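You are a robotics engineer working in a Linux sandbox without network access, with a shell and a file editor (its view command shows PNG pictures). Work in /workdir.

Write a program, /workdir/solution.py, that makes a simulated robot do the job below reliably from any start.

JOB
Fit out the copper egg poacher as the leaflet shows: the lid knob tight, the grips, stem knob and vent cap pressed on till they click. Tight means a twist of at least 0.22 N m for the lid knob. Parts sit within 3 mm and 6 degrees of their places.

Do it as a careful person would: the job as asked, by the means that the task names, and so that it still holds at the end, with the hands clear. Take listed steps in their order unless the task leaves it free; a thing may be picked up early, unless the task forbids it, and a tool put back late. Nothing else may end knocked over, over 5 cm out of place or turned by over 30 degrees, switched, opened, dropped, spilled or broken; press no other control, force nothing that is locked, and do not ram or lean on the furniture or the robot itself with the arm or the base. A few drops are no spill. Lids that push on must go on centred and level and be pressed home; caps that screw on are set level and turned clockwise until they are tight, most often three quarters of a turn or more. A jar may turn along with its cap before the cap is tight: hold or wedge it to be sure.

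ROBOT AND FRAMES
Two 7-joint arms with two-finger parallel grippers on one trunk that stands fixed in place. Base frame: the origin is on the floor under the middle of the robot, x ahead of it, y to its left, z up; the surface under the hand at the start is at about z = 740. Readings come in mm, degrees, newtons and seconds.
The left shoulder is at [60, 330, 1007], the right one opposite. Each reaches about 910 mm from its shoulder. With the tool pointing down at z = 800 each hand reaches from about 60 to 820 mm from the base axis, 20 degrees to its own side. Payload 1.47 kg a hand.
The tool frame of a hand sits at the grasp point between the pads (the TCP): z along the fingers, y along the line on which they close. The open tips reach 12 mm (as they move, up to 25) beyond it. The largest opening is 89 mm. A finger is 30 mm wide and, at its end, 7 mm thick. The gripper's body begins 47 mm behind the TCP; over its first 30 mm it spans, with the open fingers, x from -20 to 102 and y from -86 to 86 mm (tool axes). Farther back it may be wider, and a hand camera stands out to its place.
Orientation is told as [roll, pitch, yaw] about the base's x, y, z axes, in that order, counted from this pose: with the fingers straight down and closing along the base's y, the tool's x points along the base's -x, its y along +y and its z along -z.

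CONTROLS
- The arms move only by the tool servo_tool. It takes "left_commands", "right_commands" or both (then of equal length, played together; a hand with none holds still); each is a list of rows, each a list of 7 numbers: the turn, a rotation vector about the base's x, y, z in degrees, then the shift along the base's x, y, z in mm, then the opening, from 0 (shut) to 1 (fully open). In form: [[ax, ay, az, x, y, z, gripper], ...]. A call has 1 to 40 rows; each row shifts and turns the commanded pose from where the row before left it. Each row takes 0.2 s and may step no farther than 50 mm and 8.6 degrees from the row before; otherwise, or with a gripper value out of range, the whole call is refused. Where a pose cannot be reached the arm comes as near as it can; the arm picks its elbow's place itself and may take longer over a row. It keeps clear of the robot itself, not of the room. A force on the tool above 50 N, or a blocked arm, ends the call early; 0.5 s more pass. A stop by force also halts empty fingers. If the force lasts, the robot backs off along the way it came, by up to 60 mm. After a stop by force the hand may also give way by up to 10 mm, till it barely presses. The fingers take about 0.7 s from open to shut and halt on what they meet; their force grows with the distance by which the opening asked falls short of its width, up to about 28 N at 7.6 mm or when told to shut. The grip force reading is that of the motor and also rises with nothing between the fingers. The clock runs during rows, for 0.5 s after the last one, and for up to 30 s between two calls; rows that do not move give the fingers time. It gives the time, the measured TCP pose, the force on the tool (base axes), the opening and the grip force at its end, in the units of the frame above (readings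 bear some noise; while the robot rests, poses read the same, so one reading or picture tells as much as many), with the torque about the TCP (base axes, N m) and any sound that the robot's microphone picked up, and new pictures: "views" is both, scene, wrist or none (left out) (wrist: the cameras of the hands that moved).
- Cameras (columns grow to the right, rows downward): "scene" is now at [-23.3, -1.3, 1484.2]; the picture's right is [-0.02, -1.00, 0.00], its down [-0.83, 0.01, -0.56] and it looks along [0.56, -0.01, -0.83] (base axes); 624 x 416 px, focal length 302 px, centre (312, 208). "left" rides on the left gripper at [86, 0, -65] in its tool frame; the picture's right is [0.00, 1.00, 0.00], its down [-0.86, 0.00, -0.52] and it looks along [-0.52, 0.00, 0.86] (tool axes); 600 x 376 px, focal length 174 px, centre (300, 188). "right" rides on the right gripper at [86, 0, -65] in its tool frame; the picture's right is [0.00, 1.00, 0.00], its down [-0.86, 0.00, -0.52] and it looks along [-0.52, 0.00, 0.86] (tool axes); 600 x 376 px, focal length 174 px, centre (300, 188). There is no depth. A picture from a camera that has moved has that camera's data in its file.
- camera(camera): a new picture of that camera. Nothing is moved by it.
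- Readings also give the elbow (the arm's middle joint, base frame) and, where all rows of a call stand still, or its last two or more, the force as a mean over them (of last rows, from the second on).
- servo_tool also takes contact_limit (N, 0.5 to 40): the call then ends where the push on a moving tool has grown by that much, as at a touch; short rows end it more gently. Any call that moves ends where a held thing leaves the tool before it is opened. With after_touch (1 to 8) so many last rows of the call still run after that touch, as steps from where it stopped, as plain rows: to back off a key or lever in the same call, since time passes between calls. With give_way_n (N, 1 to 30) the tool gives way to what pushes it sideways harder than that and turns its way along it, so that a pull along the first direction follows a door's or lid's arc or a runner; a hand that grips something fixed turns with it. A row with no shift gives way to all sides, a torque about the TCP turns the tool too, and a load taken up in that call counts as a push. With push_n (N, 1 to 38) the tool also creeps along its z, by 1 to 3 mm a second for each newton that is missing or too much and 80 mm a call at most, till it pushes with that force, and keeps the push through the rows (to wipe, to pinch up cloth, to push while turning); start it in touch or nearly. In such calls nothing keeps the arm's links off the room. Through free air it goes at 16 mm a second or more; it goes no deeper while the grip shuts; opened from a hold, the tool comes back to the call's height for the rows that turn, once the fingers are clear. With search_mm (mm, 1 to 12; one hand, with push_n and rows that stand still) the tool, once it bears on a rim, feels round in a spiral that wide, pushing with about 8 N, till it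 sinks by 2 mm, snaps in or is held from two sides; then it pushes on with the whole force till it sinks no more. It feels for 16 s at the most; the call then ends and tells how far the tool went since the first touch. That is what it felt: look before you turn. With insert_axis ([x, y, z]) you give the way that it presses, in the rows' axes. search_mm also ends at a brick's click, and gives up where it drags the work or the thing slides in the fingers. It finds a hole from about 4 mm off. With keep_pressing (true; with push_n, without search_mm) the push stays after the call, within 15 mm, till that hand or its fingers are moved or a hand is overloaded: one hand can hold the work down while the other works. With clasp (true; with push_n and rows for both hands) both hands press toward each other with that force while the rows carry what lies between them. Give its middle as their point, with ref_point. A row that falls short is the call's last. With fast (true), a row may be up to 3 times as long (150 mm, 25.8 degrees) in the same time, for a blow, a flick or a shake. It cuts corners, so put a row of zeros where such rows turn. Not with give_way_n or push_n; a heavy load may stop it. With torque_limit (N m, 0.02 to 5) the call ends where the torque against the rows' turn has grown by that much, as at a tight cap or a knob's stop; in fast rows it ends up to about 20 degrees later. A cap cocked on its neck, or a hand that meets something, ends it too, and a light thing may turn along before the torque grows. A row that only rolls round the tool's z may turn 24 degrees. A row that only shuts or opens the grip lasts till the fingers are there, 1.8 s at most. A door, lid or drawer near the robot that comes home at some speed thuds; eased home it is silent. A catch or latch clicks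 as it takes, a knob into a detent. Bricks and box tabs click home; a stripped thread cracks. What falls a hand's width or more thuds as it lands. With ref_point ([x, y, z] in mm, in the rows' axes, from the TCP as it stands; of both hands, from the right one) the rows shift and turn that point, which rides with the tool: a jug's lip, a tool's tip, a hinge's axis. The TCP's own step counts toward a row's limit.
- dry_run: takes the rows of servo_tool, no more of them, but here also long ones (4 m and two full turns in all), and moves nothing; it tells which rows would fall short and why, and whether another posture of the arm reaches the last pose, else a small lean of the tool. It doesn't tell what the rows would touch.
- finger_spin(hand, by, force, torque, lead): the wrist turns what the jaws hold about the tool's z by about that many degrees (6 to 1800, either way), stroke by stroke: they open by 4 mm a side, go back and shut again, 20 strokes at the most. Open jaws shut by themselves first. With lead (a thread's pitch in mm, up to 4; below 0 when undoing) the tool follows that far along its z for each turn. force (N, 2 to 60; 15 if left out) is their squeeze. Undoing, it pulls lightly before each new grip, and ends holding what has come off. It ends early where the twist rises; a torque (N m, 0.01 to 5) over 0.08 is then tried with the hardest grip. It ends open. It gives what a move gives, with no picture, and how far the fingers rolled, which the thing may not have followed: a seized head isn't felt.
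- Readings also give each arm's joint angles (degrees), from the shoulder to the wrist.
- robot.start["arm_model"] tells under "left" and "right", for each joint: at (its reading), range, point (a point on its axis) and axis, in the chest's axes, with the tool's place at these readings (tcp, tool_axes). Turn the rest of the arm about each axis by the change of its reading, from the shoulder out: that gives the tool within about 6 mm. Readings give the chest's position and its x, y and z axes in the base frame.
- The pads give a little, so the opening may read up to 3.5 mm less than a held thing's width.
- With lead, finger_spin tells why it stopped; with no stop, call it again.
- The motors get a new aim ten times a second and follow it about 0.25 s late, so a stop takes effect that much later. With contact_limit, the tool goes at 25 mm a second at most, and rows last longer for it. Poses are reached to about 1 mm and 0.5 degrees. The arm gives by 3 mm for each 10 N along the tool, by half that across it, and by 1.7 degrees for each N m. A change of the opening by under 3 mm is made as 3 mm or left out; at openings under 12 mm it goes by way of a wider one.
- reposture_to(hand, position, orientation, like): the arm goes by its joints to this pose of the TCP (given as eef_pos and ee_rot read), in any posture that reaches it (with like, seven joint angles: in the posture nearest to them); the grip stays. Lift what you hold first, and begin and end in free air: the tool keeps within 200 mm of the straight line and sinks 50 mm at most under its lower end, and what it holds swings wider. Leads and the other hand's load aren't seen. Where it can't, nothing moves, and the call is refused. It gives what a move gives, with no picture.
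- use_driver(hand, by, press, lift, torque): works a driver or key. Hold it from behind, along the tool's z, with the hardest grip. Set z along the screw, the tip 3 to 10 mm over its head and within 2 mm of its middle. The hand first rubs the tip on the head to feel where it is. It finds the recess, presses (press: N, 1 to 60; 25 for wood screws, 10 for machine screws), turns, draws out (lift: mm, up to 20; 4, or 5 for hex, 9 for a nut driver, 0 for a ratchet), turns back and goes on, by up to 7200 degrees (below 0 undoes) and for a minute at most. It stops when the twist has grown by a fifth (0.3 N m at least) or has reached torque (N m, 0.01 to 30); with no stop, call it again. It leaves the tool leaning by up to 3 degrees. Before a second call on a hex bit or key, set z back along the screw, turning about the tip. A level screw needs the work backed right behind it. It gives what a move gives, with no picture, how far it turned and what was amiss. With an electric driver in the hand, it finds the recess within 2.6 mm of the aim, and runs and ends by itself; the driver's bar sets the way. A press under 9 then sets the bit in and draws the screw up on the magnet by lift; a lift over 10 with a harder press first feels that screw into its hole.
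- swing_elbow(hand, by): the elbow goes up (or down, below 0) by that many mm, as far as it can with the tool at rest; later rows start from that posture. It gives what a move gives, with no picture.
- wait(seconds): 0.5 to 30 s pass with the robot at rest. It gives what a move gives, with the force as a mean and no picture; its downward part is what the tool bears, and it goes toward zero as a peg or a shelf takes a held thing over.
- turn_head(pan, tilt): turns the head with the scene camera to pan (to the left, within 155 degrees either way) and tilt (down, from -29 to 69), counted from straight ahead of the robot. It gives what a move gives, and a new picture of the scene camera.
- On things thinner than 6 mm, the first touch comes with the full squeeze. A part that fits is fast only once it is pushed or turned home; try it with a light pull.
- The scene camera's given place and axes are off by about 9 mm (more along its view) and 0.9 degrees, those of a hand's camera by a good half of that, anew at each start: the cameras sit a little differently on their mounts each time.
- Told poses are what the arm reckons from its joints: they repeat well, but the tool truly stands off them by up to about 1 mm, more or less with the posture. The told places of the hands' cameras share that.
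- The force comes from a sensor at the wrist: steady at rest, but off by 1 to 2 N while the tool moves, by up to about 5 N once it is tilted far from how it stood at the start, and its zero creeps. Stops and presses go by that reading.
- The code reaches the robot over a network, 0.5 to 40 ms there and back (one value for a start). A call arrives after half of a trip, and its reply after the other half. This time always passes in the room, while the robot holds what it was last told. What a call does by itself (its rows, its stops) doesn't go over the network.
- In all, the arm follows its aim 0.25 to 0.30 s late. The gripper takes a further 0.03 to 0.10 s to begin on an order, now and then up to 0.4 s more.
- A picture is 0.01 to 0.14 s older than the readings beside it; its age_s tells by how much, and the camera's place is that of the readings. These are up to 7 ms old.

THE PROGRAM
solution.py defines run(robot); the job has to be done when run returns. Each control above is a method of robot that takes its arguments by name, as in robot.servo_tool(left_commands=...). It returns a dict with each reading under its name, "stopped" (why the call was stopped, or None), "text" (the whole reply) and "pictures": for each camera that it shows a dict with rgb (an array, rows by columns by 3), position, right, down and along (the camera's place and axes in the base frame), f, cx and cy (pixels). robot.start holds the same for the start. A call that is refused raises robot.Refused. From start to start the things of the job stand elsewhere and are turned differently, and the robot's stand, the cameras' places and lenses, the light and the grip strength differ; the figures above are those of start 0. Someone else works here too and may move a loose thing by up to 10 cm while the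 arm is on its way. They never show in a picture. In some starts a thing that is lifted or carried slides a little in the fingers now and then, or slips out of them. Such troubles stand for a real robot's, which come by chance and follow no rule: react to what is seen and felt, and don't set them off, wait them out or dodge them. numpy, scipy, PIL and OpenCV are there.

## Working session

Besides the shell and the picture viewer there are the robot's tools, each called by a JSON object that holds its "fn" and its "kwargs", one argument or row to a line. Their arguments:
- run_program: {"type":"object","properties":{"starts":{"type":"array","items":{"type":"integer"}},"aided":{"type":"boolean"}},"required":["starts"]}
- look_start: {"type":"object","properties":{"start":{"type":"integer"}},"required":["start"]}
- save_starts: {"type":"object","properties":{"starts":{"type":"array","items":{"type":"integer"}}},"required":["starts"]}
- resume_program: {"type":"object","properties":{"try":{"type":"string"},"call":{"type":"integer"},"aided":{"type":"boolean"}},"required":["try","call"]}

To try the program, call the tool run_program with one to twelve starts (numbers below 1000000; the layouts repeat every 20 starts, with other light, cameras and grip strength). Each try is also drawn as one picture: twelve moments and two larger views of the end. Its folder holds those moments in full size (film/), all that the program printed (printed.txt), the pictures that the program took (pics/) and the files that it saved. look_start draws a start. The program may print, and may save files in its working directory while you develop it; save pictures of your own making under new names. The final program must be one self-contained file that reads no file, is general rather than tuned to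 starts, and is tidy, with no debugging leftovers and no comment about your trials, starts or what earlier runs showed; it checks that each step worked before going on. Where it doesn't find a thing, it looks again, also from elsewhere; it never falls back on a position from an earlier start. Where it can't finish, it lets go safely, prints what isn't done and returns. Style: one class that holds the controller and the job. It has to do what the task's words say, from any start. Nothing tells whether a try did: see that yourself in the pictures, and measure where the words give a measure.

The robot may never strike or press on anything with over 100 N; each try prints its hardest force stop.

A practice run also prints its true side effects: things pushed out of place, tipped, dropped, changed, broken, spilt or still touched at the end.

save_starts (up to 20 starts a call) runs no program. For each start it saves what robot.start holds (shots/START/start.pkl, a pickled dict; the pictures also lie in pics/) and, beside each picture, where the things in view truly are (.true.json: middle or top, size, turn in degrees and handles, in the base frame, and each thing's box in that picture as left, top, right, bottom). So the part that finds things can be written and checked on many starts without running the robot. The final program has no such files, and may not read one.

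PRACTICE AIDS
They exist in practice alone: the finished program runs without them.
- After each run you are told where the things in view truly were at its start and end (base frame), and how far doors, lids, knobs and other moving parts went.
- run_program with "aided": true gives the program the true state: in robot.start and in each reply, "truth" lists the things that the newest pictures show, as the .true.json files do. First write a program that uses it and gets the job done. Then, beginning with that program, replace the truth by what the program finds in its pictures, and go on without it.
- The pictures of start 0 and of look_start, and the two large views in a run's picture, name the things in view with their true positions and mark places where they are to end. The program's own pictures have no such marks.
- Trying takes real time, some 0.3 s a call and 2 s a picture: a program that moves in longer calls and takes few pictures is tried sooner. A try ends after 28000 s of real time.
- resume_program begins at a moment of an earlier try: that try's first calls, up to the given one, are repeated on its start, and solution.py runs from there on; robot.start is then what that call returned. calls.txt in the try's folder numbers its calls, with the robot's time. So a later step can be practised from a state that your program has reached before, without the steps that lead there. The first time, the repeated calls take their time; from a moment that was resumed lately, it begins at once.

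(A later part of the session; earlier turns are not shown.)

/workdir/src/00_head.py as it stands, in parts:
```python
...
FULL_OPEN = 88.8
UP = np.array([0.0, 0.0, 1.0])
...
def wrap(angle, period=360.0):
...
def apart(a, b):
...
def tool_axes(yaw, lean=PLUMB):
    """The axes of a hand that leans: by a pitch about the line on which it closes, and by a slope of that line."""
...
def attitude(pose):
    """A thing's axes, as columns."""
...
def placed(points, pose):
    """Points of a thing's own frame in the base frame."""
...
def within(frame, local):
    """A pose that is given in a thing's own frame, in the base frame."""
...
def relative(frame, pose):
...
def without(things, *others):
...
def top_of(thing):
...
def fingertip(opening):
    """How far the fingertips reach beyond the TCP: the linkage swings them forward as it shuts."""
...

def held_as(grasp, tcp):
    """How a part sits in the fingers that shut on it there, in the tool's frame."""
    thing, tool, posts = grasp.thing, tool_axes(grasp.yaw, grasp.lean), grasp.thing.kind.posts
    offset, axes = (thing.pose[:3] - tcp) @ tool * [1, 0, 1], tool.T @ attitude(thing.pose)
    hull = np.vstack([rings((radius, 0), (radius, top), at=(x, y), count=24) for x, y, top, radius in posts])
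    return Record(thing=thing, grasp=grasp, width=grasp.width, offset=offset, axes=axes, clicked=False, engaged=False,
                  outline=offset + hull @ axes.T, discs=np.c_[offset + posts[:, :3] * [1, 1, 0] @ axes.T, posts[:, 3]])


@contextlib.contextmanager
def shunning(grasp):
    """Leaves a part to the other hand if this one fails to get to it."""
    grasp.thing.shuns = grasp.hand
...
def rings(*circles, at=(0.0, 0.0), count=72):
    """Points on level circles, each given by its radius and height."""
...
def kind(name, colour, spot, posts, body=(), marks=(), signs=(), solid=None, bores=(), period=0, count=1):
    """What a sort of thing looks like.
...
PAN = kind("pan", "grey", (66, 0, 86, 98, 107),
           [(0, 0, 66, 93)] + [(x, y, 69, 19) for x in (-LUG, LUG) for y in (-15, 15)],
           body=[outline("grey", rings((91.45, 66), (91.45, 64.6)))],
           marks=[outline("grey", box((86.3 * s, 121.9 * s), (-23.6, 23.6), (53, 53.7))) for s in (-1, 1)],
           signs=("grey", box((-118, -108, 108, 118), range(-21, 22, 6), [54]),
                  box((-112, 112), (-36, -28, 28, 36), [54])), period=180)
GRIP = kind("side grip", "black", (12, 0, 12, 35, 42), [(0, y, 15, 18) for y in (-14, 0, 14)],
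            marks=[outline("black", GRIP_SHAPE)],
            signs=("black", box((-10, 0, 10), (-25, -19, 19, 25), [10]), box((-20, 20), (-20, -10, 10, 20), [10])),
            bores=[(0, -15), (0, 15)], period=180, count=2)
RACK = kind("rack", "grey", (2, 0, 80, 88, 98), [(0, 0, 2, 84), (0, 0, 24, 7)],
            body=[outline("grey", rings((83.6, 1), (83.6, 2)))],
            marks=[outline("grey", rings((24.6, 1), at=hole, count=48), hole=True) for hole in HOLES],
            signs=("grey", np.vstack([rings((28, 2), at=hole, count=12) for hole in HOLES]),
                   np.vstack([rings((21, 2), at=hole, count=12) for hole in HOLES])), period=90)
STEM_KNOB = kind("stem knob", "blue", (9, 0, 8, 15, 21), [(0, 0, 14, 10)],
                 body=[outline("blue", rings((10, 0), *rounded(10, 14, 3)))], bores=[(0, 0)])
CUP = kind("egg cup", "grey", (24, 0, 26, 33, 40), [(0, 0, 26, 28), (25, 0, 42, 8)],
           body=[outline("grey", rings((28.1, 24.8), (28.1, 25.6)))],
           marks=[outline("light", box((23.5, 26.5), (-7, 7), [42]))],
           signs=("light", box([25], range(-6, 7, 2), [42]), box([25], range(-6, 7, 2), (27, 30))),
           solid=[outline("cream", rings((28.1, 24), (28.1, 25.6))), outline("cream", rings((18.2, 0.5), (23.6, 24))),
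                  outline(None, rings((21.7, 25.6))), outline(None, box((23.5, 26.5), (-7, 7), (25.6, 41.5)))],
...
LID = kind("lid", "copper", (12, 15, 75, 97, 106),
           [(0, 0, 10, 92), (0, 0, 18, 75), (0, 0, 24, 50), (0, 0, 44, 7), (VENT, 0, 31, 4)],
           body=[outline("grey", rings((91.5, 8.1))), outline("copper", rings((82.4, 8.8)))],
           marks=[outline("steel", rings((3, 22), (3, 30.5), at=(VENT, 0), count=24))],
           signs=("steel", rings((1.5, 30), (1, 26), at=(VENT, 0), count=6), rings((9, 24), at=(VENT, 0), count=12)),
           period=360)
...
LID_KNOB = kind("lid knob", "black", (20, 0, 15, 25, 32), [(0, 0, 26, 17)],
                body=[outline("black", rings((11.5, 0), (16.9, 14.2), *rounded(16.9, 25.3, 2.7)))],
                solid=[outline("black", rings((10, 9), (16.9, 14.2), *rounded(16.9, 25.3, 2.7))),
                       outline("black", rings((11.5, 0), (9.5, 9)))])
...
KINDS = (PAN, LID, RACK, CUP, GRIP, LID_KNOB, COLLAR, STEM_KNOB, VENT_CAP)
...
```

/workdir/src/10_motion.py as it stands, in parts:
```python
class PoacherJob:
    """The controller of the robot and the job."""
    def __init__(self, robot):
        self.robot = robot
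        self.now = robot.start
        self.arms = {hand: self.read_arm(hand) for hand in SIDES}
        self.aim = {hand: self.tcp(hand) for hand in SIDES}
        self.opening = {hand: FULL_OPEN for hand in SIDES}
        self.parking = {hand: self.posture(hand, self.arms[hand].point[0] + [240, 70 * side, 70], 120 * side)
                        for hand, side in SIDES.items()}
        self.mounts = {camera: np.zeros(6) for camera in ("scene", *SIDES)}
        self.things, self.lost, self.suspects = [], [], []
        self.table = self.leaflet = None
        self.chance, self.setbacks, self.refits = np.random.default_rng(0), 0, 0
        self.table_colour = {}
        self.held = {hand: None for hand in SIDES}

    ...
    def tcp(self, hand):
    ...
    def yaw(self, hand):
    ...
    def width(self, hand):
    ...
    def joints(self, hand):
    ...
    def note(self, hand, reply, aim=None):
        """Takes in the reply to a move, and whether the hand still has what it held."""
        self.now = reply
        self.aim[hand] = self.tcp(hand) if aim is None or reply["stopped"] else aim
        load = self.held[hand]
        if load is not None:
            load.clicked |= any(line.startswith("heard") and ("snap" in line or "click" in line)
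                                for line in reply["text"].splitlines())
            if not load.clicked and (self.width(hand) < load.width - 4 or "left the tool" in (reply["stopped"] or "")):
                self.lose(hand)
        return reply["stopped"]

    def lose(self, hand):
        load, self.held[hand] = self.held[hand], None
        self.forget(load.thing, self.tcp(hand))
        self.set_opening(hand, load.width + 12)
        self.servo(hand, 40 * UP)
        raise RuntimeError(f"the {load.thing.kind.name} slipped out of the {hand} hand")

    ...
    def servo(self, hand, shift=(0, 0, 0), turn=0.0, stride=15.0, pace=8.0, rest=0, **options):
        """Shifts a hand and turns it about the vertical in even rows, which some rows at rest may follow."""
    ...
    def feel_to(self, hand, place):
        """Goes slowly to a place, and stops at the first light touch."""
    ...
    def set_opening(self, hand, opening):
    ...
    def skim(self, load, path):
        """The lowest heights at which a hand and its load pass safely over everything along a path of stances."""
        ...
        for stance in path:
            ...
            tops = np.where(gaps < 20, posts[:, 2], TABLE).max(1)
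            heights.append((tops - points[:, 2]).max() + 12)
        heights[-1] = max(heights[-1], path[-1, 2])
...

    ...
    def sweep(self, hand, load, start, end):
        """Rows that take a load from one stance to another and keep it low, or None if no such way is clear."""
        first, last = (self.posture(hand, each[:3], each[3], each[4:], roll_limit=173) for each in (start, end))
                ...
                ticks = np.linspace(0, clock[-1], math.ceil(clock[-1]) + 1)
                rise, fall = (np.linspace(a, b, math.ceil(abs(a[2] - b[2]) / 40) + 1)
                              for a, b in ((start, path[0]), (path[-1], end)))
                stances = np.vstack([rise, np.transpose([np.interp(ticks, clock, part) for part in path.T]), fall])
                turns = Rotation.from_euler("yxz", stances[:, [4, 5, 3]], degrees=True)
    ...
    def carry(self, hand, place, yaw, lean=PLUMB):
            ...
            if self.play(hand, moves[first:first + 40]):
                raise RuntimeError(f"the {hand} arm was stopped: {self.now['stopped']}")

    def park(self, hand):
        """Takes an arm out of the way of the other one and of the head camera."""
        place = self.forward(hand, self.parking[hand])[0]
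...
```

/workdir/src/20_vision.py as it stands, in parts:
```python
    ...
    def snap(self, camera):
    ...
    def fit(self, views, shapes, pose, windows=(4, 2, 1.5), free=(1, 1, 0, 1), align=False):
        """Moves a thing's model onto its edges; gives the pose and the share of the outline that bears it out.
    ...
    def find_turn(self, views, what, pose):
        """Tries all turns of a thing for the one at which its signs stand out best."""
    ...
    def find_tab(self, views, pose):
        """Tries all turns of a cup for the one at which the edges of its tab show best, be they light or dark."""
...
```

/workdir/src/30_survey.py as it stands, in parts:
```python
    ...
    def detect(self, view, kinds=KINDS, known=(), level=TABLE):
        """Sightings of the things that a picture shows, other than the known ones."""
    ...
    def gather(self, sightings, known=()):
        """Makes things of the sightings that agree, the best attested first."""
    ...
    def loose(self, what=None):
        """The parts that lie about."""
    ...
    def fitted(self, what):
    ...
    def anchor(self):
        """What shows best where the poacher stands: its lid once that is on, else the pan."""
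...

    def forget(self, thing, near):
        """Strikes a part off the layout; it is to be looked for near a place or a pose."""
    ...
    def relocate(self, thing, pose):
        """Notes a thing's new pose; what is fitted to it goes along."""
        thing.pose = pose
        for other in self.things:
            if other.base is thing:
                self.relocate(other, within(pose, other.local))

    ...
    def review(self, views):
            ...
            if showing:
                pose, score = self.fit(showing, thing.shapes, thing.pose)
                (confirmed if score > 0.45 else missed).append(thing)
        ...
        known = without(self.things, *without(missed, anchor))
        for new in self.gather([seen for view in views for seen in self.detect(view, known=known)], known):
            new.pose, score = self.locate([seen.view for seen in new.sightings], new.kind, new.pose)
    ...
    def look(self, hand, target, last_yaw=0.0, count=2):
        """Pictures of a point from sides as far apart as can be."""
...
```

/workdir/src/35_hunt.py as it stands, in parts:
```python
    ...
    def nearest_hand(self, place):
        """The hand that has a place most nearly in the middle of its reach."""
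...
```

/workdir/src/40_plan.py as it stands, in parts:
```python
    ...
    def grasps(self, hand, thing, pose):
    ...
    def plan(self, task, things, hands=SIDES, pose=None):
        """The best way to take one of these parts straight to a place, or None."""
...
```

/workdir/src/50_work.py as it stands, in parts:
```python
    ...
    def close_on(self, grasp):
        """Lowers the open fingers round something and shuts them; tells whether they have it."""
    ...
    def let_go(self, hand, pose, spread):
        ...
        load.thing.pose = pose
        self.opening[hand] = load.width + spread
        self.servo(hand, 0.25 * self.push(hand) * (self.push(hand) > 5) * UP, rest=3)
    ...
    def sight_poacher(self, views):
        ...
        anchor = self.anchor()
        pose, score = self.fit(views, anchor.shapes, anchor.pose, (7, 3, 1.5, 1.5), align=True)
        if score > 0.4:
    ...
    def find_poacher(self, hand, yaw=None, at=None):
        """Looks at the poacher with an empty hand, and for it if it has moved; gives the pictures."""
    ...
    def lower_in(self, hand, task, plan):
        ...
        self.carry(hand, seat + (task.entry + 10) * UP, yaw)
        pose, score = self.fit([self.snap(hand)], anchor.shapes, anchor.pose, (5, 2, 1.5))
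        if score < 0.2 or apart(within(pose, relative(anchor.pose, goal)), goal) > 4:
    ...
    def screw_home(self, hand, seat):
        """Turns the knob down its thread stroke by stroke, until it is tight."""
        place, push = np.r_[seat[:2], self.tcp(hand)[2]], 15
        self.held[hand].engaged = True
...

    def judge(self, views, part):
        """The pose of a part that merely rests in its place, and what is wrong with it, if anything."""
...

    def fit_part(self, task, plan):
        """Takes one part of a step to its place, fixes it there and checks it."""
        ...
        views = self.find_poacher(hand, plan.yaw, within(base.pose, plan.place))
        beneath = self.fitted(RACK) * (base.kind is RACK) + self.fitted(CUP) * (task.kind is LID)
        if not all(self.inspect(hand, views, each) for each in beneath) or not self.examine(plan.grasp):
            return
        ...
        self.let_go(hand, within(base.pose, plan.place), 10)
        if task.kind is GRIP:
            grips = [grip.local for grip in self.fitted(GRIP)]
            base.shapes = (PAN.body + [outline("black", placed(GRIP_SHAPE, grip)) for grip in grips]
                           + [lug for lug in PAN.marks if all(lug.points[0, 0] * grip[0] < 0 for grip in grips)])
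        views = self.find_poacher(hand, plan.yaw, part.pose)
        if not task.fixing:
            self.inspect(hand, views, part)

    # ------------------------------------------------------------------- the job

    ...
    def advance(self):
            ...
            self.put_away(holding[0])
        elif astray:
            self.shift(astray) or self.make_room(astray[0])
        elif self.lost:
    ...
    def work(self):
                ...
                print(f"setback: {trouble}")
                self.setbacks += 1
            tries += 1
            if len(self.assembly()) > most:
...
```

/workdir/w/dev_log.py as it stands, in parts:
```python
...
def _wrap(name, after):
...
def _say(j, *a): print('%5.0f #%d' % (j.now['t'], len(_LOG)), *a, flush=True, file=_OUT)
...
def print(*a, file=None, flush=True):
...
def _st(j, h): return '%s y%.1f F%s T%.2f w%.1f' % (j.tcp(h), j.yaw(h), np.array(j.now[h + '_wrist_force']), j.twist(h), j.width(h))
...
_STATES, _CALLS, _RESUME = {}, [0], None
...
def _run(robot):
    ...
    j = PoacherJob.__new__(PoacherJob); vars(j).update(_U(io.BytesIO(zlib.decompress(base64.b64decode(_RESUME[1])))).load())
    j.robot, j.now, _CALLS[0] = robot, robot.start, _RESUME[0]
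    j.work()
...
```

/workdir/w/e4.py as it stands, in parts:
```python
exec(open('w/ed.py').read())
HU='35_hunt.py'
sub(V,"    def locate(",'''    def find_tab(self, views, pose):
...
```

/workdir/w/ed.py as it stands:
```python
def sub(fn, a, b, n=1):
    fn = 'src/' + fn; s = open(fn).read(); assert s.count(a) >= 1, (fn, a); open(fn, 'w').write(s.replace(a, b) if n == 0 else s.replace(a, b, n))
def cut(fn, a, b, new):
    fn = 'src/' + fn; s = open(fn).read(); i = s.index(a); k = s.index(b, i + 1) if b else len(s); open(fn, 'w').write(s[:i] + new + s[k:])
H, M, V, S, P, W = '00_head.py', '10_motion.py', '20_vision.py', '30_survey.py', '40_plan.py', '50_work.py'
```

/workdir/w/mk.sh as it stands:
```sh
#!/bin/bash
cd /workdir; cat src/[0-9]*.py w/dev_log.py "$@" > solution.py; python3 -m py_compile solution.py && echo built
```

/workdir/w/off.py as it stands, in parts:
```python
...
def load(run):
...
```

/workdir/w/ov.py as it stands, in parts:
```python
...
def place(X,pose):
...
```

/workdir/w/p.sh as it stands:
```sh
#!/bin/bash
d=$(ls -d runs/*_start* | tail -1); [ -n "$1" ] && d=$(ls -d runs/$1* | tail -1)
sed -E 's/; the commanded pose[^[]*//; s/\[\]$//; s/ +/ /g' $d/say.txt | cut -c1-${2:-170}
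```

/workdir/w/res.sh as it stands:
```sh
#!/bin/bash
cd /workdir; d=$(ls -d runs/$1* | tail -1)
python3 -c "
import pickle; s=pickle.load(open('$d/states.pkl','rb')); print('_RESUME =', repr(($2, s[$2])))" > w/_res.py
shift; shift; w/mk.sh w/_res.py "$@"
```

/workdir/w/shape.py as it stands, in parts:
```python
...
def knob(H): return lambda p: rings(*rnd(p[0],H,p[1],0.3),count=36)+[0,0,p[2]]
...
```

```bash
cd /workdir; w/p.sh 044 170 | sed -E 's/\.0\b//g' | head -42
```

```text
 874 #0 == lid knob call 417
 885 #2 poacher [398.56 30.7 800. 269.84] d [-1.56 -0.5 0. 0.55] 0.96
 904 #4 took lid knob left [ 234.51 -215.8 740. 2.88] yaw 120 lean 0 0 off [-0.44 -0. 33.8 ] w 34
 907 #4 431 [398.8 30.2 887.2] y149.6 F[-0.7 -0.1 -0.4] T0.00 w34 aim [398.94 30.48] [([400, 31], -91), ([400, 31], -90)]
 911 #5 433 [398.5 30.8 871.1] y149.7 F[-0.5 0. 0.2] T-0.01 w34 aim [398.5 30.8] [([400, 31], -91), ([398, 31], -90)]
 911 #5 in [-0.44 0.32 4.3 ] F [-0.5 0. 0.2] j3 -11
 916 #5 434 [399.6 30.3 870.3] y-20.8 F[-3.1 2. 6.3] T0.03 w34 aim [399.6 30.3] [([400, 31], -91), ([401, 30], -91)]
 918 #5 435 [399.5 30.4 869.2] y-20.8 F[-0.6 0.1 0.1] T0.00 w46.4 aim [399.6 30.3] [([400, 31], -91), ([401, 30], -91)]
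 924 #5 436 [398.6 30.6 870.3] y-66.7 F[-0.8 -0.1 -0.4] T-0.01 w46.4 aim [398.94 30.48] [([400, 31], -91), ([401, 30], -91)]
 926 #5 437 [398.9 30.6 870.6] y-66.6 F[-0.1 0. 0.2] T-0.01 w34 aim [398.94 30.48] [([400, 31], -91), ([400, 30], -91)]
 935 #5 438 [398.8 29.9 869.5] y-16.3 F[-2.2 1.5 7.2] T0.02 w34 aim [398.8 29.9] [([400, 31], -91), ([400, 30], -91)]
 936 #5 439 [399.5 31. 868. ] y-16.4 F[-0.7 0. -0.1] T-0.01 w46.4 aim [398.8 29.9] [([400, 31], -91), ([400, 30], -91)]
 943 #5 440 [398.6 30.8 869.7] y-66.4 F[-0.6 0. -0.2] T-0.01 w46.4 aim [398.94 30.48] [([400, 31], -91), ([400, 30], -91)]
 944 #5 441 [398.8 30.7 869.9] y-66.4 F[-0.3 0.1 0.3] T-0.01 w34 aim [398.94 30.48] [([400, 31], -91), ([400, 29], -91)]
 952 #5 442 [399.1 30. 868.7] y-16.6 F[-2.1 1.6 5.7] T0.03 w33.6 aim [399.1 30. ] [([400, 31], -91), ([401, 29], -91)]
 954 #5 443 [398.6 30. 867.4] y-16.6 F[-0.5 0. -0.1] T-0.02 w46.4 aim [399.1 30. ] [([400, 31], -91), ([401, 29], -91)]
 960 #5 444 [398.8 30.2 868.9] y-66.6 F[-0.7 0.1 -0.2] T-0.01 w46.4 aim [398.94 30.48] [([400, 31], -91), ([401, 29], -91)]
 962 #5 445 [399.1 30.4 869. ] y-66.5 F[-0.4 0.2 0. ] T-0.01 w33.6 aim [398.94 30.48] [([400, 31], -91), ([400, 29], -91)]
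 970 #5 446 [398.8 30. 868. ] y-16.2 F[-3.3 1.5 6.6] T0.02 w33.6 aim [398.8 30. ] [([400, 31], -91), ([401, 30], -91)]
 971 #5 447 [398.8 30.4 866.7] y-16.2 F[-0.8 -0.2 -0.1] T0.00 w46 aim [398.8 30. ] [([400, 31], -91), ([401, 30], -91)]
 978 #5 448 [399.2 30.3 867.8] y-66.6 F[-0.7 -0.1 -0.1] T0.00 w46 aim [398.94 30.48] [([400, 31], -91), ([401, 30], -91)]
 979 #5 449 [399.3 30.5 867.7] y-66.6 F[-0.8 -0.2 0.1] T-0.02 w33.6 aim [398.94 30.48] [([400, 31], -91), ([400, 30], -91)]
 987 #5 450 [398.7 30. 867. ] y-16.2 F[-3.3 2. 6.4] T0.03 w33.6 aim [398.7 30. ] [([400, 31], -91), ([400, 30], -92)]
 988 #5 451 [398.6 30.1 865.5] y-16.2 F[-0.8 0. 0. ] T-0.01 w46 aim [398.7 30. ] [([400, 31], -91), ([400, 30], -92)]
 995 #5 452 [399.3 30.4 867.4] y-66.5 F[-0.8 0. -0.1] T-0.01 w46 aim [398.94 30.48] [([400, 31], -91), ([400, 30], -92)]
 997 #5 453 [399.3 30.5 867.4] y-66.4 F[-0.9 0.1 -0.4] T-0.01 w34 aim [398.94 30.48] [([400, 31], -91), ([400, 30], -92)]
 998 #5 454 [399.6 30. 867.3] y-96.1 F[-1.7 1.2 1.4] T0.00 w34 aim [399.6 30. ] [([400, 31], -91), ([400, 29], -90)]
 1000 #5 455 [399.6 30. 867.3] y-96.1 F[-0.8 0.1 -0.1] T-0.01 w46.4 aim [399.6 30. ] [([400, 31], -91), ([400, 29], -90)]
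 1001 #5 456 [399. 30. 867.4] y-66.4 F[-0.7 0. 0. ] T-0.01 w46.4 aim [398.94 30.48] [([400, 31], -91), ([400, 29], -90)]
 1002 #5 457 [399.2 30.1 867.4] y-66.5 F[-0.9 -0.1 0.3] T-0.03 w33.2 aim [398.94 30.48] [([400, 31], -91), ([400, 29], -90)]
 1004 #5 458 [399.5 29.9 867.4] y-66.5 F[-4.3 3.2 14.4] T-0.02 w33.2 aim [399.5 29.9] [([400, 31], -91), ([401, 29], -90)]
 1004 #5 459 [399.6 29.9 867.3] y-72.2 F[-4. 3.2 14.3] T0.14 w33.2 aim [399.6 29.9] [([400, 31], -91), ([401, 29], -90)]
 1005 #5 460 [399.7 29.9 867.3] y-78.2 F[-3.8 2.9 14.2] T0.24 w33.2 aim [399.7 29.9] [([400, 31], -91), ([401, 29], -91)]
 1006 #5 461 [399.8 29.8 867. ] y-79.5 F[-4.2 3.5 14.4] T0.24 w33.2 aim [399.8 29.8] [([400, 31], -91), ([401, 29], -91)]
Traceback (most recent call last):
 File "solution.py", line 492, in servo
 return self.play(hand, np.array([np.r_[0, 0, turn, shift] / count] * count + [np.zeros(6)] * rest), **options)
 ~~~~~~~~~^^^^^^^^^^^^^^^^^^^^^^^^^^^^^^^^^^^^^^^^^^^^^^^^^^^^^^^^^^^^^^^^^^^^^^^^^^^^^^^^^^^^^^^^^^^^^^
 File "solution.py", line 487, in play
 return self.note(hand, reply, None if "push_n" in options else self.aim[hand] + moves[:, 3:].sum(0))
 ~~~~~~~~~^^^^^^^^^^^^^^^^^^^^^^^^^^^^^^^^^^^^^^^^^^^^^^^^^^^^^^^^^^^^^^^^^^^^^^^^^^^^^^^^^^^^
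 File "solution.py", line 2087, in _n4
```

```bash
cd /workdir; cat > w/e.py <<'E'
exec(open('w/ed.py').read()); U='35_hunt.py'
cut(H,'def held_as(','@contextlib','''def held_as(grasp, tcp):
    """How a part sits in the fingers that shut on it there, in the tool's frame; leeway is how far it could slide."""
    thing, tool, posts = grasp.thing, tool_axes(grasp.yaw, grasp.lean), grasp.thing.kind.posts
    offset, axes = (thing.pose[:3] - tcp) @ tool * [1, 0, 1], tool.T @ attitude(thing.pose)
    hull = np.vstack([rings((radius, 0), (radius, top), at=(x, y), count=24) for x, y, top, radius in posts])
    hull = offset + hull @ axes.T
    return Record(thing=thing, grasp=grasp, width=grasp.width, offset=offset, axes=axes, clicked=False, engaged=False,
                  outline=hull, leeway=np.clip(fingertip(grasp.width) - hull[:, 2].min(), 7, 20),
                  discs=np.c_[offset + posts[:, :3] * [1, 1, 0] @ axes.T, posts[:, 3]])


''')
cut(M,'''            if not load.clicked and (self.width(hand)''','    def lose(','''            if not load.clicked and (self.width(hand) < 3 or "left the tool" in (reply["stopped"] or "")):
                self.lose(hand)
            if not load.clicked and self.width(hand) < load.width - 4:
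                load.width = self.width(hand)
                raise RuntimeError(f"the {load.thing.kind.name} slid in the {hand} hand")
        return reply["stopped"]

''')
sub(M,'self.set_opening(hand, load.width + 12)','self.set_opening(hand, load.grasp.width + 12)')
sub(M,'heights.append((tops - points[:, 2]).max() + 12)','heights.append((tops - points[:, 2]).max() + load.leeway + 5)')
sub(M,'''"""Rows that take a load from one stance to another and keep it low, or None if no such way is clear."""''','''"""Rows that take a load from one stance to over another and keep it low, or None if no such way is clear."""''')
sub(M,'''                rise, fall = (np.linspace(a, b, math.ceil(abs(a[2] - b[2]) / 40) + 1)
                              for a, b in ((start, path[0]), (path[-1], end)))
                stances = np.vstack([rise, np.transpose([np.interp(ticks, clock, part) for part in path.T]), fall])''','''                rise = np.linspace(start, path[0], math.ceil(abs(start[2] - path[0, 2]) / 40) + 1)
                stances = np.vstack([rise, np.transpose([np.interp(ticks, clock, part) for part in path.T])])''')
sub(M,'''                raise RuntimeError(f"the {hand} arm was stopped: {self.now['stopped']}")

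    def park''','''                raise RuntimeError(f"the {hand} arm was stopped: {self.now['stopped']}")
        self.servo(hand, place - self.aim[hand], stride=4, contact_limit=4)

    def park''')
sub(M,'''self.chance, self.setbacks, self.refits = np.random.default_rng(0), 0, 0''','''self.chance, self.setbacks, self.refits, self.shaken = np.random.default_rng(0), 0, 0, False''')
# outlines
sub(S,'''    def forget(self''','''    def outlines(self, thing):
        """The outlines of a thing that show; parts that are fitted off its middle take the place of what they hide."""
        parts = [part for part in self.things if part.base is thing and part.place[:2].any()]
        return ([shape for shape in thing.shapes if all(apart(shape.points.mean(0), part.local) > 15 for part in parts)]
                + [outline(shape.colour, placed(shape.points, part.local), shape.hole)
                   for part in parts for shape in part.shapes])

    def forget(self''')
sub(S,'pose, score = self.fit(showing, thing.shapes, thing.pose)','pose, score = self.fit(showing, self.outlines(thing), thing.pose)')
sub(S,'''        for new in self.gather([seen for view in views for seen in self.detect(view, known=known)], known):''','''        kinds = without(KINDS, *(loss.kind for loss in self.lost))
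        for new in self.gather([seen for view in views for seen in self.detect(view, kinds, known)], known):''')
sub(W,'self.fit(views, anchor.shapes, anchor.pose,','self.fit(views, self.outlines(anchor), anchor.pose,')
sub(W,'self.fit([self.snap(hand)], anchor.shapes,','self.fit([self.snap(hand)], self.outlines(anchor),')
sub(W,'self.opening[hand] = load.width + spread','self.opening[hand] = max(load.width, load.grasp.width) + spread')
sub(W,'''place, push = np.r_[seat[:2], self.tcp(hand)[2]], 15''','''place, push = self.tcp(hand), 15''')
cut(W,'    def judge(','    def fit_part(','''    def borne_by(self, thing):
        return [part for part in self.things if part.base is thing]

    def judge(self, views, part):
        """The pose of a part that merely rests in its place, and what is wrong with it, if anything."""
        base, what, pose = part.base, part.kind, part.pose
        if what is LID:
            base.pose = self.fit(views, self.outlines(base)[1:], base.pose)[0]
            pose = pose if self.borne_by(part) else self.find_turn(views, what, pose)
        pose, score = self.fit(views, self.outlines(part), pose, (3, 2, 1.5), (1, 1, 0, what in (RACK, LID)))
        if what is CUP:
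            pose = self.find_tab(views, pose)
        error = relative(within(base.pose, part.place), pose)
        if score < 0.36 or math.hypot(*error[:2]) > 3.5:
            return pose, "astray"
        if what in (LID, RACK):
            part.local = relative(base.pose, pose)
            self.relocate(part, pose)
        return pose, "turned" if what.period and abs(wrap(error[3], what.period)) > 3.6 else None

    def true_up(self, hand, part, knob):
        """Lifts a part a little by the knob that is fixed on it, and turns it back into line."""
        goal = within(part.base.pose, part.place)
        grasp = min(self.grasps(hand, knob, knob.pose), key=lambda grasp: grasp.cost, default=None)
        if grasp is not None and self.close_on(grasp):
            self.servo(hand, 5 * UP, stride=2)
            self.servo(hand, turn=wrap(goal[3] - part.pose[3], part.kind.period), pace=2)
            self.feel_to(hand, grasp.place - UP)
            self.set_opening(hand, grasp.opening)
            self.servo(hand, 45 * UP)
            self.relocate(part, goal)

    def inspect(self, hand, views, part):
        """Tells whether a part sits well; one that a second look faults too is turned back, or counts as loose."""
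        pose, fault = self.judge(views, part)
        knobs = [other for other in self.borne_by(part) if other.kind in (STEM_KNOB, LID_KNOB)]
        while fault and self.refits < 10 and (knobs and fault == "turned" or not self.borne_by(part)):
            pose, fault = self.judge(self.look(hand, top_of((knobs + [part])[0]), self.yaw(hand) + 45, 4), part)
            if fault:
                print(f"the {part.kind.name} is {fault}")
                self.refits += 1
            if fault == "turned" and knobs:
                self.true_up(hand, part, knobs[0])
            elif fault and not knobs:
                part.base, part.pose = None, pose
                if fault == "astray":
                    self.forget(part, pose)
                return False
        return True

''')
sub(W,'''        beneath = self.fitted(RACK) * (base.kind is RACK) + self.fitted(CUP) * (task.kind is LID)
''','''        beneath = self.fitted(RACK) + self.fitted(CUP) if task.kind is LID else [base] * (base.kind is not PAN)
''')
cut(W,'''        if task.kind is GRIP:
            grips =''','''    # ------------------------------------------------------------------- the job''','''        views = self.find_poacher(hand, plan.yaw, part.pose)
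        if task.kind is not GRIP:
            self.inspect(hand, views, base if task.fixing else part)

''')
sub(W,'''        elif astray:
''','''        elif self.shaken and not any(each.kind in (LID, RACK) for each in astray + self.lost):
            self.shaken, hand = False, self.nearest_hand(self.anchor().pose)
            self.set_opening(hand, FULL_OPEN)
            self.find_poacher(hand)
        elif astray:
''')
sub(W,'''                self.setbacks += 1
''','''                self.setbacks, self.shaken = self.setbacks + 1, self.anchor() is not None
''')
sub(S,'''        for other in self.things:
            if other.base is thing:
                self.relocate(other, within(pose, other.local))''','''        for part in self.borne_by(thing):
            self.relocate(part, within(pose, part.local))''')
sub(W,'''    def borne_by(self, thing):
        return [part for part in self.things if part.base is thing]

''','')
sub(S,'''    def outlines(self''','''    def borne_by(self, thing):
        return [part for part in self.things if part.base is thing]

    def outlines(self''')
sub(S,'[part for part in self.things if part.base is thing and part.place[:2].any()]','[part for part in self.borne_by(thing) if part.place[:2].any()]')
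E
python3 w/e.py; cat >> w/dev_log.py <<'E'
_wrap('true_up', lambda j, r, h, p, k: _say(j, '  TRUED UP', p.kind.name))
E
grep -n "\.shapes" src/*.py
```

```text
src/30_survey.py:152:        return ([shape for shape in thing.shapes if all(apart(shape.points.mean(0), part.local) > 15 for part in parts)]
src/30_survey.py:154:                   for part in parts for shape in part.shapes])
src/50_work.py:324:        part.base, part.place, part.local, part.shapes = base, plan.place, plan.place, task.seated
```

```bash
cd /workdir; sed -i "s/    j.robot, j.now, _CALLS\[0\] = robot, robot.start, _RESUME\[0\]/    j.robot, j.now, _CALLS[0] = robot, robot.start, _RESUME[0]; vars(j).setdefault('shaken', False)/" w/dev_log.py; w/res.sh 042_start13 625
```

```text
built
```

{"fn": "resume_program", "kwargs": {
  "try": "042_start13",
  "call": 625,
  "aided": true
}}

```text
start 13: the program ran to its end; ended at 1993 s after 342 calls; force stops 0; side effects: none; picture: runs/045_start13/film.png
truly, at the start (base frame, mm): copper pan middle [565.0, -20.0, 773.0], turned -90.0 degrees; cup rack middle [723.0, 330.0, 752.0], turned 164.0 degrees; egg cup middle [398.0, 159.0, 761.0], turned -12.0 degrees; egg cup middle [519.0, 339.0, 761.0], turned -1.0 degrees; egg cup middle [423.0, 420.0, 761.0], turned 15.0 degrees; egg cup middle [560.0, 178.0, 761.0], turned 46.0 degrees; copper lid middle [576.0, -376.0, 762.0], turned -89.0 degrees; brass knob collar middle [467.0, -199.0, 744.0], turned -91.0 degrees; side grip middle [369.0, -38.0, 747.0], turned -174.0 degrees; side grip middle [403.0, 32.0, 747.0], turned 68.0 degrees; stem knob middle [459.0, 229.0, 747.0], turned -137.0 degrees; lid knob middle [436.0, -33.0, 753.0], turned -78.0 degrees;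 vent cap middle [545.0, -183.0, 747.0], turned -148.0 degrees
truly, at the end (base frame, mm): copper pan middle [570.0, -39.0, 773.0], turned 9.0 degrees; copper lid middle [571.0, -39.0, 822.0], turned 35.0 degrees; brass knob collar middle [572.0, -39.0, 828.0], turned 29.0 degrees; side grip middle [459.0, -57.0, 802.0], turned 11.0 degrees; side grip middle [680.0, -20.0, 802.0], turned -171.0 degrees; lid knob middle [571.0, -39.0, 846.0], turned 60.0 degrees; vent cap middle [605.0, -14.0, 831.0], turned -174.0 degrees
the egg cup is turned
setback: the lid slid in the right hand
setback: the lid knob slipped out of the left hand
setback: the lid knob slipped out of the left hand
the lid is astray
the poacher is fitted out
cpu 70
```

```bash
cd /workdir; w/p.sh 045 170 | grep -vE "poacher \[|pressed|survey"
```

```text
 1234 #0 == lid call 625
 1242 #2 sits rack [-1.7 -0.6 0. -0.7] 0.57 true [-2. -1.1 0. -1. ]
 1242 #2 sits egg cup [-0.6 -0.2 0. 0. ] 0.72 true [-0.3 0.8 0.4 0. ]
 1242 #2 OFF turned egg cup [-0.3 0.2 0. -4.5] 0.70 true [-0.9 0.7 0.4 -4. ]
 1254 #6 OFF turned egg cup [-1. 0.7 0. -4.5] 0.54 true [-0.9 0.7 0.4 -4. ]
the egg cup is turned
 1254 #6 == egg cup call 637
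 1266 #8 sits rack [-1.6 -1.1 0. -0.5] 0.58 true [-2. -1.1 0. -1. ]
 1276 #8 took egg cup left [594.67 32.37 760.6 487.68] yaw 488 lean 0 0 off [17.66 -0. 55.2 ] w 14.0
 1284 #9 in [ 0.45 -0.4 -0.1 ] F [-0.9 0.7 1.7] j3 1
 1295 #11 sits egg cup [-1.2 -0.2 0. 0. ] 0.71 true [ 0.2 -0.2 0.4 1. ]
 1295 #11 == lid call 656
 1305 #13 sits rack [-1.5 -2. 0. -0.6] 0.66 true [-2. -1.1 0. -1. ]
 1305 #13 sits egg cup [-1.5 0.5 0. 0. ] 0.69 true [-0.3 0.8 0.4 0. ]
 1305 #13 sits egg cup [-0.1 -0.1 0. 1.5] 0.77 true [ 0.2 -0.2 0.4 1. ]
 1305 #13 sits egg cup [-1.4 -0.7 0. 1.5] 0.75 true [0.8 0.3 0.4 1. ]
 1305 #13 sits egg cup [-0.2 0. 0. -1.5] 0.81 true [ 0.3 -0.8 0.4 0. ]
 1323 #15 took lid right [ 576.63 -375.8 740. 270.1 ] yaw 210 lean 0 0 off [-0.14 -0. 49.3 ] w 14.0
setback: the lid slid in the right hand
 1327 #15 == lid call 670
 1336 #15 set down [ 575. -400. 740. -89.9] yaw 210 pitch 0
 1336 #15 == lid call 675 lost lid
 1348 #19 leads lid [ 580. -414. 746. 0.48] [ 568. -354. 818. 0.12] [ 496. -378. 746. 0.06] [654.52 -92.3 770. 0.04]
 1364 #25 identify lid [ 580. -414. 746.] [ 575. -401. 741. 264. -0. -0.] tilt 0 sc 0.96 true err [ 0.5 -0.6 0.7] tilt 0
 1364 #25 == lid call 696
 1381 #27 == lid call 700
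 1391 #29 sits rack [-1.3 -1.9 0. -0.6] 0.64 true [-2. -1.1 0. -1. ]
 1391 #29 sits egg cup [-1.4 0.5 0. 0. ] 0.63 true [-0.3 0.8 0.4 0. ]
 1391 #29 sits egg cup [-0.2 -0. 0. 1.5] 0.75 true [ 0.2 -0.2 0.4 1. ]
 1391 #29 sits egg cup [-1.2 -0.9 0. 1.5] 0.63 true [0.8 0.3 0.4 1. ]
 1391 #29 sits egg cup [-0.2 0. 0. 0. ] 0.70 true [ 0.3 -0.8 0.4 0. ]
 1410 #31 took lid right [ 574.51 -400.59 740. 265.89] yaw 180 lean 0 0 off [-0.49 -0. 49.9 ] w 14.0
 1436 #32 SEARCH [ 1.8 4.2 -3.7] [-0.3 0.3 4.6] None 
 1436 #32 in [2.27 3.85 0.8 ] F [-0.3 0.3 4.6] j3 7
 1449 #34 sits lid [1. 0.5 0. 0.4] 0.93 true [-1. -0.1 0. 1. ]
 1449 #34 == collar call 723
 1457 #36 sits lid [1.5 0.6 0. 0.8] 0.89 true [-1. -0.1 0. 1. ]
 1474 #38 took collar right [ 467.43 -199.4 740. 20.91] yaw 180 lean 0 0 off [-0.07 -0. 24.2 ] w 42.1
 1500 #39 SEARCH [ 1. -1.6 -7.1] [-0.4 4.2 6.5] None 
 1500 #39 in [ 0.7 -1.61 0. ] F [-0.4 4.2 6.5] j3 7
 1510 #41 sits collar [0.4 0.1 0. 0. ] 0.76 true [1. 0.1 0.2 0. ]
 1510 #41 == lid knob call 746
 1520 #43 OFF turned lid [1.7 0.1 0. 4.8] 0.95 true [-1. -0.1 0. 5. ]
 1538 #45 took lid knob left [431.52 -27.05 740. -9.14] yaw 120 lean 0 0 off [ 0.15 -0. 33.6 ] w 34.1
 1546 #46 in [-0.01 0.59 3.7 ] F [ 1.3 -0.1 -0.5] j3 -6
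setback: the lid knob slipped out of the left hand
 1610 #46 == lid knob call 778 lost lid knob
 1627 #50 == lid knob call 787 lost lid knob
 1644 #54 leads lid knob [556.6 10.23 843.5 0.18] [535. 67.5 753.5 0.17] [451.6 -72.27 746. 0.17] [481.6 -34.77 798.5 0.17]
 1665 #60 identify lid knob [557. 10. 844.] [563. 6. 834. -84. 0. -2.] tilt 2 sc 0.57 true err [ 0.3 -0.6 -0.6] tilt 0
 1686 #66 identify lid knob [535. 68. 754.] [509. 80. 769. 98. 51. 34.] tilt 61 sc 0.17 true err [-46.9 63.3 -73. ] tilt 0
 1700 #68 identify lid knob [452. -72. 746.] [ 480. -54. 755. -134. 36. -65.] tilt 75 sc 0.20 true err [-92.7 -67. -90.1] tilt 0
 1722 #74 identify lid knob [482. -35. 798.] [ 499. -15. 783. 123. 45. -112.] tilt 121 sc 0.37 true err [-73.6 -25.7 -71.7] tilt 0
 1722 #74 == lid knob call 843
 1741 #76 OFF turned lid [-0.9 -0.6 0. 5.6] 0.96 true [1.4 0.4 0. 5. ]
 1751 #76 took lid knob left [562.67 6.46 836.8 -83.99] yaw 150 lean 0 0 off [-0.54 0. 33.8 ] w 33.5
 1751 #76 in [0. 0. 3.8] F [ 0.2 -0.2 -0.6] j3 2
setback: the lid knob slipped out of the left hand
 1791 #76 == lid knob call 863 lost lid knob
 1808 #80 == lid knob call 872 lost lid knob
 1817 #84 leads lid knob [671.37 -28.82 806. 0.36] [573.87 -36.32 843.5 0.34] [468.87 -43.82 806. 0.33] [693.87 -36.32 783.5 0.32]
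 1832 #90 identify lid knob [671. -29. 806.] [669. -32. 795. -35. -9. 68.] tilt 68 sc 0.33 true err [111.1 8.6 -47.2] tilt 0
 1852 #96 identify lid knob [574. -36. 844.] [571. -40. 834. 159. -2. -1.] tilt 2 sc 0.64 true err [ 0.4 -0.6 -0. ] tilt 0
 1852 #96 == lid knob call 905
 1863 #98 OFF turned lid [ 0.1 -2.1 0. 7.2] 0.91 true [-0.8 1.1 0. 27. ]
 1873 #98 took lid knob right [570.59 -39.97 836.8 158.73] yaw 210 lean 0 0 off [ 0.7 0. 33.8] w 33.5
 1873 #98 in [0. 0. 3.8] F [-0.7 0. 0.7] j3 2
 1905 #98 tighten True (-0.01, 15) [571.5 -38.9 868.5] y-17.1 F[-3. -1.6 14.6] T0.28 w33.3
 1905 #98 screwed [571.5 -38.9 868.5] y-17.1 F[-3. -1.6 14.6] T0.28 w33.3
 1918 #100 OFF turned lid [ 0.9 -3.3 0. 8. ] 0.90 true [-1.1 -0.8 0. 27. ]
 1930 #104 OFF astray lid [ 1. -5.1 0. 9. ] 0.95 true [-1.1 -0.8 0. 27. ]
the lid is astray
 1930 #104 == vent cap call 940
 1941 #106 OFF astray lid [ 0.4 -4. 0. 9.4] 0.91 true [-1.1 -0.8 0. 27. ]
 1964 #108 took vent cap left [ 545.86 -183.12 740. -1.48] yaw 60 lean 0 0 off [-0.41 0. 27.3 ] w 14.8
 1976 #109 in [ 0.1 -0.19 1. ] F [ 0.5 -0.2 0.1] j3 4
 1989 #111 OFF astray lid [ 6.5 16.8 0. -3.1] 0.93 true [-1. 0.2 0. 26. ]
the poacher is fitted out
cpu 70
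```

```bash
cd /workdir; cat > w/dev_s.py <<'E'

_n3 = PoacherJob.note
def _n4(j, h, reply, aim=None):
    if _CALLS[0] > _A:
        T = j.robot._r.camera(camera='scene')['truth']; j.now = reply
        _say(j, _CALLS[0], _st(j, h), 'j7 %.0f' % j.joints(h)[6], [(t['centre'][:2], t['yaw']) for t in T if t['name'] in ('copper pan', 'copper lid')], [(t['centre'][2], t['yaw']) for t in T if t['name'] == 'lid knob'], (reply['stopped'] or '')[:60])
    if _CALLS[0] >= _B: raise KeyError
    return _n3(j, h, reply, aim)
PoacherJob.note = _n4
_A, _B = 760, 780
E
w/res.sh 045_start13 746 w/dev_s.py
```

```text
built
```

{"fn": "resume_program", "kwargs": {
  "try": "045_start13",
  "call": 746,
  "aided": true
}}

```text
start 13: the program ran to its end; ended at 1631 s after 53 calls; force stops 0; side effects: pan knob is still touched; picture: runs/046_start13/film.png
truly, at the start (base frame, mm): copper pan middle [565.0, -20.0, 773.0], turned -90.0 degrees; cup rack middle [723.0, 330.0, 752.0], turned 164.0 degrees; egg cup middle [398.0, 159.0, 761.0], turned -12.0 degrees; egg cup middle [519.0, 339.0, 761.0], turned -1.0 degrees; egg cup middle [423.0, 420.0, 761.0], turned 15.0 degrees; egg cup middle [560.0, 178.0, 761.0], turned 46.0 degrees; copper lid middle [576.0, -376.0, 762.0], turned -89.0 degrees; brass knob collar middle [467.0, -199.0, 744.0], turned -91.0 degrees; side grip middle [369.0, -38.0, 747.0], turned -174.0 degrees; side grip middle [403.0, 32.0, 747.0], turned 68.0 degrees; stem knob middle [459.0, 229.0, 747.0], turned -137.0 degrees; lid knob middle [436.0, -33.0, 753.0], turned -78.0 degrees; vent cap middle [545.0, -183.0, 747.0], turned -148.0 degrees
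truly, at the end (base frame, mm): copper pan middle [630.0, 1.0, 773.0], turned -59.0 degrees; copper lid middle [629.0, 1.0, 822.0], turned -31.0 degrees; brass knob collar middle [629.0, 1.0, 828.0], turned 173.0 degrees; side grip middle [572.0, 97.0, 802.0], turned -58.0 degrees; side grip middle [688.0, -95.0, 802.0], turned 121.0 degrees; lid knob middle [629.0, 1.0, 846.0], turned 74.0 degrees; vent cap middle [545.0, -183.0, 747.0], turned -148.0 degrees; leaflet middle [863.0, -106.0, 873.0], turned -105.0 degrees
Traceback (most recent call last):
  File "solution.py", line 497, in servo
    return self.play(hand, np.array([np.r_[0, 0, turn, shift] / count] * count + [np.zeros(6)] * rest), **options)
           ~~~~~~~~~^^^^^^^^^^^^^^^^^^^^^^^^^^^^^^^^^^^^^^^^^^^^^^^^^^^^^^^^^^^^^^^^^^^^^^^^^^^^^^^^^^^^^^^^^
cpu 3
```

```bash
cd /workdir; w/p.sh 046 200 | sed -E 's/\.0\b//g' | head -30
```

```text
 1513 #0 == lid knob call 746
 1522 #2 poacher [629.98 1.16 800. 266.71] d [ 1.33 0.71 0. -0.31] 0.92
 1522 #2 sits lid [2.1 1.2 0. 3.3] 0.92 true [-1.9 -1.2 0. 18. ]
 1540 #4 took lid knob left [431.47 -26.96 740. -9.14] yaw 120 lean 0 0 off [ 0.22 -0. 33.5 ] w 34.1
 1544 #4 761 [630. 1.6 886.4] y146 F[ 0.2 0.1 -0.7] T-0.01 w34.1 j7 -6 [([628, 4], -97), ([629, 2], -79)] [(866, -54)] 
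 1549 #5 763 [629.7 1.4 870.5] y146 F[ 1. -0.2 0. ] T0.00 w34.1 j7 -7 [([628, 4], -97), ([630, 2], -79)] [(850, -54)] stopped in row 20 (left hand): the force on the tool changed
 1549 #5 in [-0.11 0.12 4. ] F [ 1. -0.2 0. ] j3 -7
 1553 #5 764 [629.7 1.5 870. ] y-7 F[-2.1 1.1 5.2] T0.02 w34.1 j7 -148 [([629, 4], -97), ([630, 2], -79)] [(850, 153)] 
 1554 #5 765 [629.9 0.7 867.2] y-7 F[ 0.6 -0.2 -0.5] T-0.01 w46.3 j7 -148 [([629, 4], -97), ([630, 2], -79)] [(850, 153)] 
 1561 #5 766 [629.5 1.2 870. ] y-55.2 F[ 0.4 -0.3 -0.5] T-0.01 w46.3 j7 154 [([629, 4], -97), ([630, 2], -79)] [(850, 153)] 
 1562 #5 767 [629.8 1.5 870.2] y-55.2 F[ 0.4 -0.1 -0.4] T0.00 w33.5 j7 154 [([629, 4], -97), ([630, 2], -79)] [(850, 153)] 
 1570 #5 768 [630.2 1.6 869.4] y-5.1 F[-0.9 1.1 6.4] T0.03 w33.5 j7 -137 [([629, 4], -97), ([630, 2], -79)] [(849, -157)] 
 1571 #5 769 [629.7 1.5 866.5] y-5.1 F[ 0.5 0. -0.6] T-0.01 w46 j7 -137 [([629, 4], -97), ([630, 2], -79)] [(849, -157)] 
 1578 #5 770 [629.9 1.6 869.5] y-55.2 F[ 0.4 -0.1 -0.8] T-0.01 w46 j7 154 [([619, 5], -87), ([621, 5], -67)] [(849, -145)] 
 1579 #5 771 [627.8 -0.8 869.9] y-55 F[-2.5 -1.3 1.4] T-0.01 w34.1 j7 154 [([621, 6], -87), ([623, 6], -67)] [(849, -144)] 
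 1591 #5 772 [631.6 -1.2 869. ] y-4.8 F[ 2.5 -3.3 7.4] T0.03 w34.1 j7 -137 [([626, -2], -97), ([624, -1], -79)] [(848, -94)] 
 1592 #5 773 [629.4 1.5 865. ] y-4.8 F[ 0.2 -0.1 -0.6] T-0.01 w46.3 j7 -137 [([626, -2], -97), ([624, -1], -79)] [(848, -94)] 
 1599 #5 774 [629.5 0.9 868.6] y-54.9 F[ 0.2 -0.1 -0.6] T-0.02 w46.3 j7 154 [([621, 2], -92), ([622, 2], -72)] [(848, -87)] 
 1600 #5 775 [627.8 -0.7 869.1] y-55.3 F[-3.4 -1.5 1.3] T-0.02 w33.3 j7 154 [([623, 3], -92), ([625, 4], -73)] [(848, -87)] 
 1613 #5 776 [633.7 0.5 868.1] y-4.5 F[ 5.6 -2.3 5.5] T0.04 w33.3 j7 -137 [([631, 1], -95), ([629, 1], -76)] [(847, -37)] 
 1614 #5 777 [629.9 1.6 863.3] y-5.1 F[ 0.3 -0.2 -0.7] T-0.01 w46 j7 -137 [([631, 1], -95), ([629, 1], -76)] [(847, -37)] 
 1621 #5 778 [628.3 0.6 867. ] y-54.7 F[-2.8 -0.7 -0.6] T-0.03 w46.8 j7 154 [([619, 0], -56), ([620, 1], -29)] [(847, 22)] 
 1622 #5 779 [628.4 -0.8 868.4] y-55 F[-2.9 -1.9 0. ] T0.02 w33.3 j7 154 [([624, 3], -56), ([625, 4], -28)] [(847, 23)] 
 1631 #5 780 [633.6 0.7 867.3] y-4.3 F[ 4.5 -1.1 7.4] T0.01 w33.3 j7 -136 [([630, 1], -59), ([629, 1], -31)] [(846, 74)] 
Traceback (most recent call last):
 File "solution.py", line 497, in servo
 return self.play(hand, np.array([np.r_[0, 0, turn, shift] / count] * count + [np.zeros(6)] * rest), **options)
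 ~~~~~~~~~^^^^^^^^^^^^^^^^^^^^^^^^^^^^^^^^^^^^^^^^^^^^^^^^^^^^^^^^^^^^^^^^^^^^^^^^^^^^^^^^^^^^^^^^^^^^^^
 File "solution.py", line 492, in play
 return self.note(hand, reply, None if "push_n" in options else self.aim[hand] + moves[:, 3:].sum(0))
```

```bash
cd /workdir; cat > w/st.py <<'E'
import glob,re,sys,collections
C=collections.defaultdict(lambda:[0,0,[]])
for f in sorted(sum([glob.glob('runs/%s*/say.txt'%a) for a in sys.argv[1:]],[])):
    k=None;s=None
    for l in open(f):
        m=re.search(r'took (.*) (left|right)',l)
        if m: k=m.group(1);h=m.group(2)[0];s=None
        if 'SEARCH' in l: s=re.sub(r' +',' ',re.search(r'\[[^]]*\]',l).group(0))
        if '  in [' in l:
            C[k][0]+=1
            if s: C[k][1]+=1; C[k][2].append(f[5:8]+'/'+f.split('start')[1].split('/')[0]+h+s)
for k,v in C.items(): print(k,v[0],v[1],*v[2][-7:])
E
python3 w/st.py 03 04
```

```text
side grip 55 18 040/2l[-2.1 -0.2 -5.5] 040/2l[-2.3 4.5 -6.6] 040/5r[ 1.4 -3.3 -5.4] 040/5l[ 1.8 -3.2 -5.5] 041/13l[-1.5 -1.9 -5.9] 042/10l[-1.2 0.2 -5.7] 042/13r[ 1. 2.8 -2.4]
rack 36 0
stem knob 24 3 039/8r[ 0.4 0.6 -6.3] 040/2l[-0.2 2.4 -6.5] 040/9l[-0.4 0.2 -6.5]
egg cup 119 0
lid 19 1 045/13r[ 1.8 4.2 -3.7]
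collar 15 1 045/13r[ 1. -1.6 -7.1]
lid knob 18 1 042/10l[ 3.4 -1.6 -6. ]
vent cap 13 2 040/9r[-0.5 -0.1 -6.5] 042/10l[ 0.2 1.1 -6.4]
```

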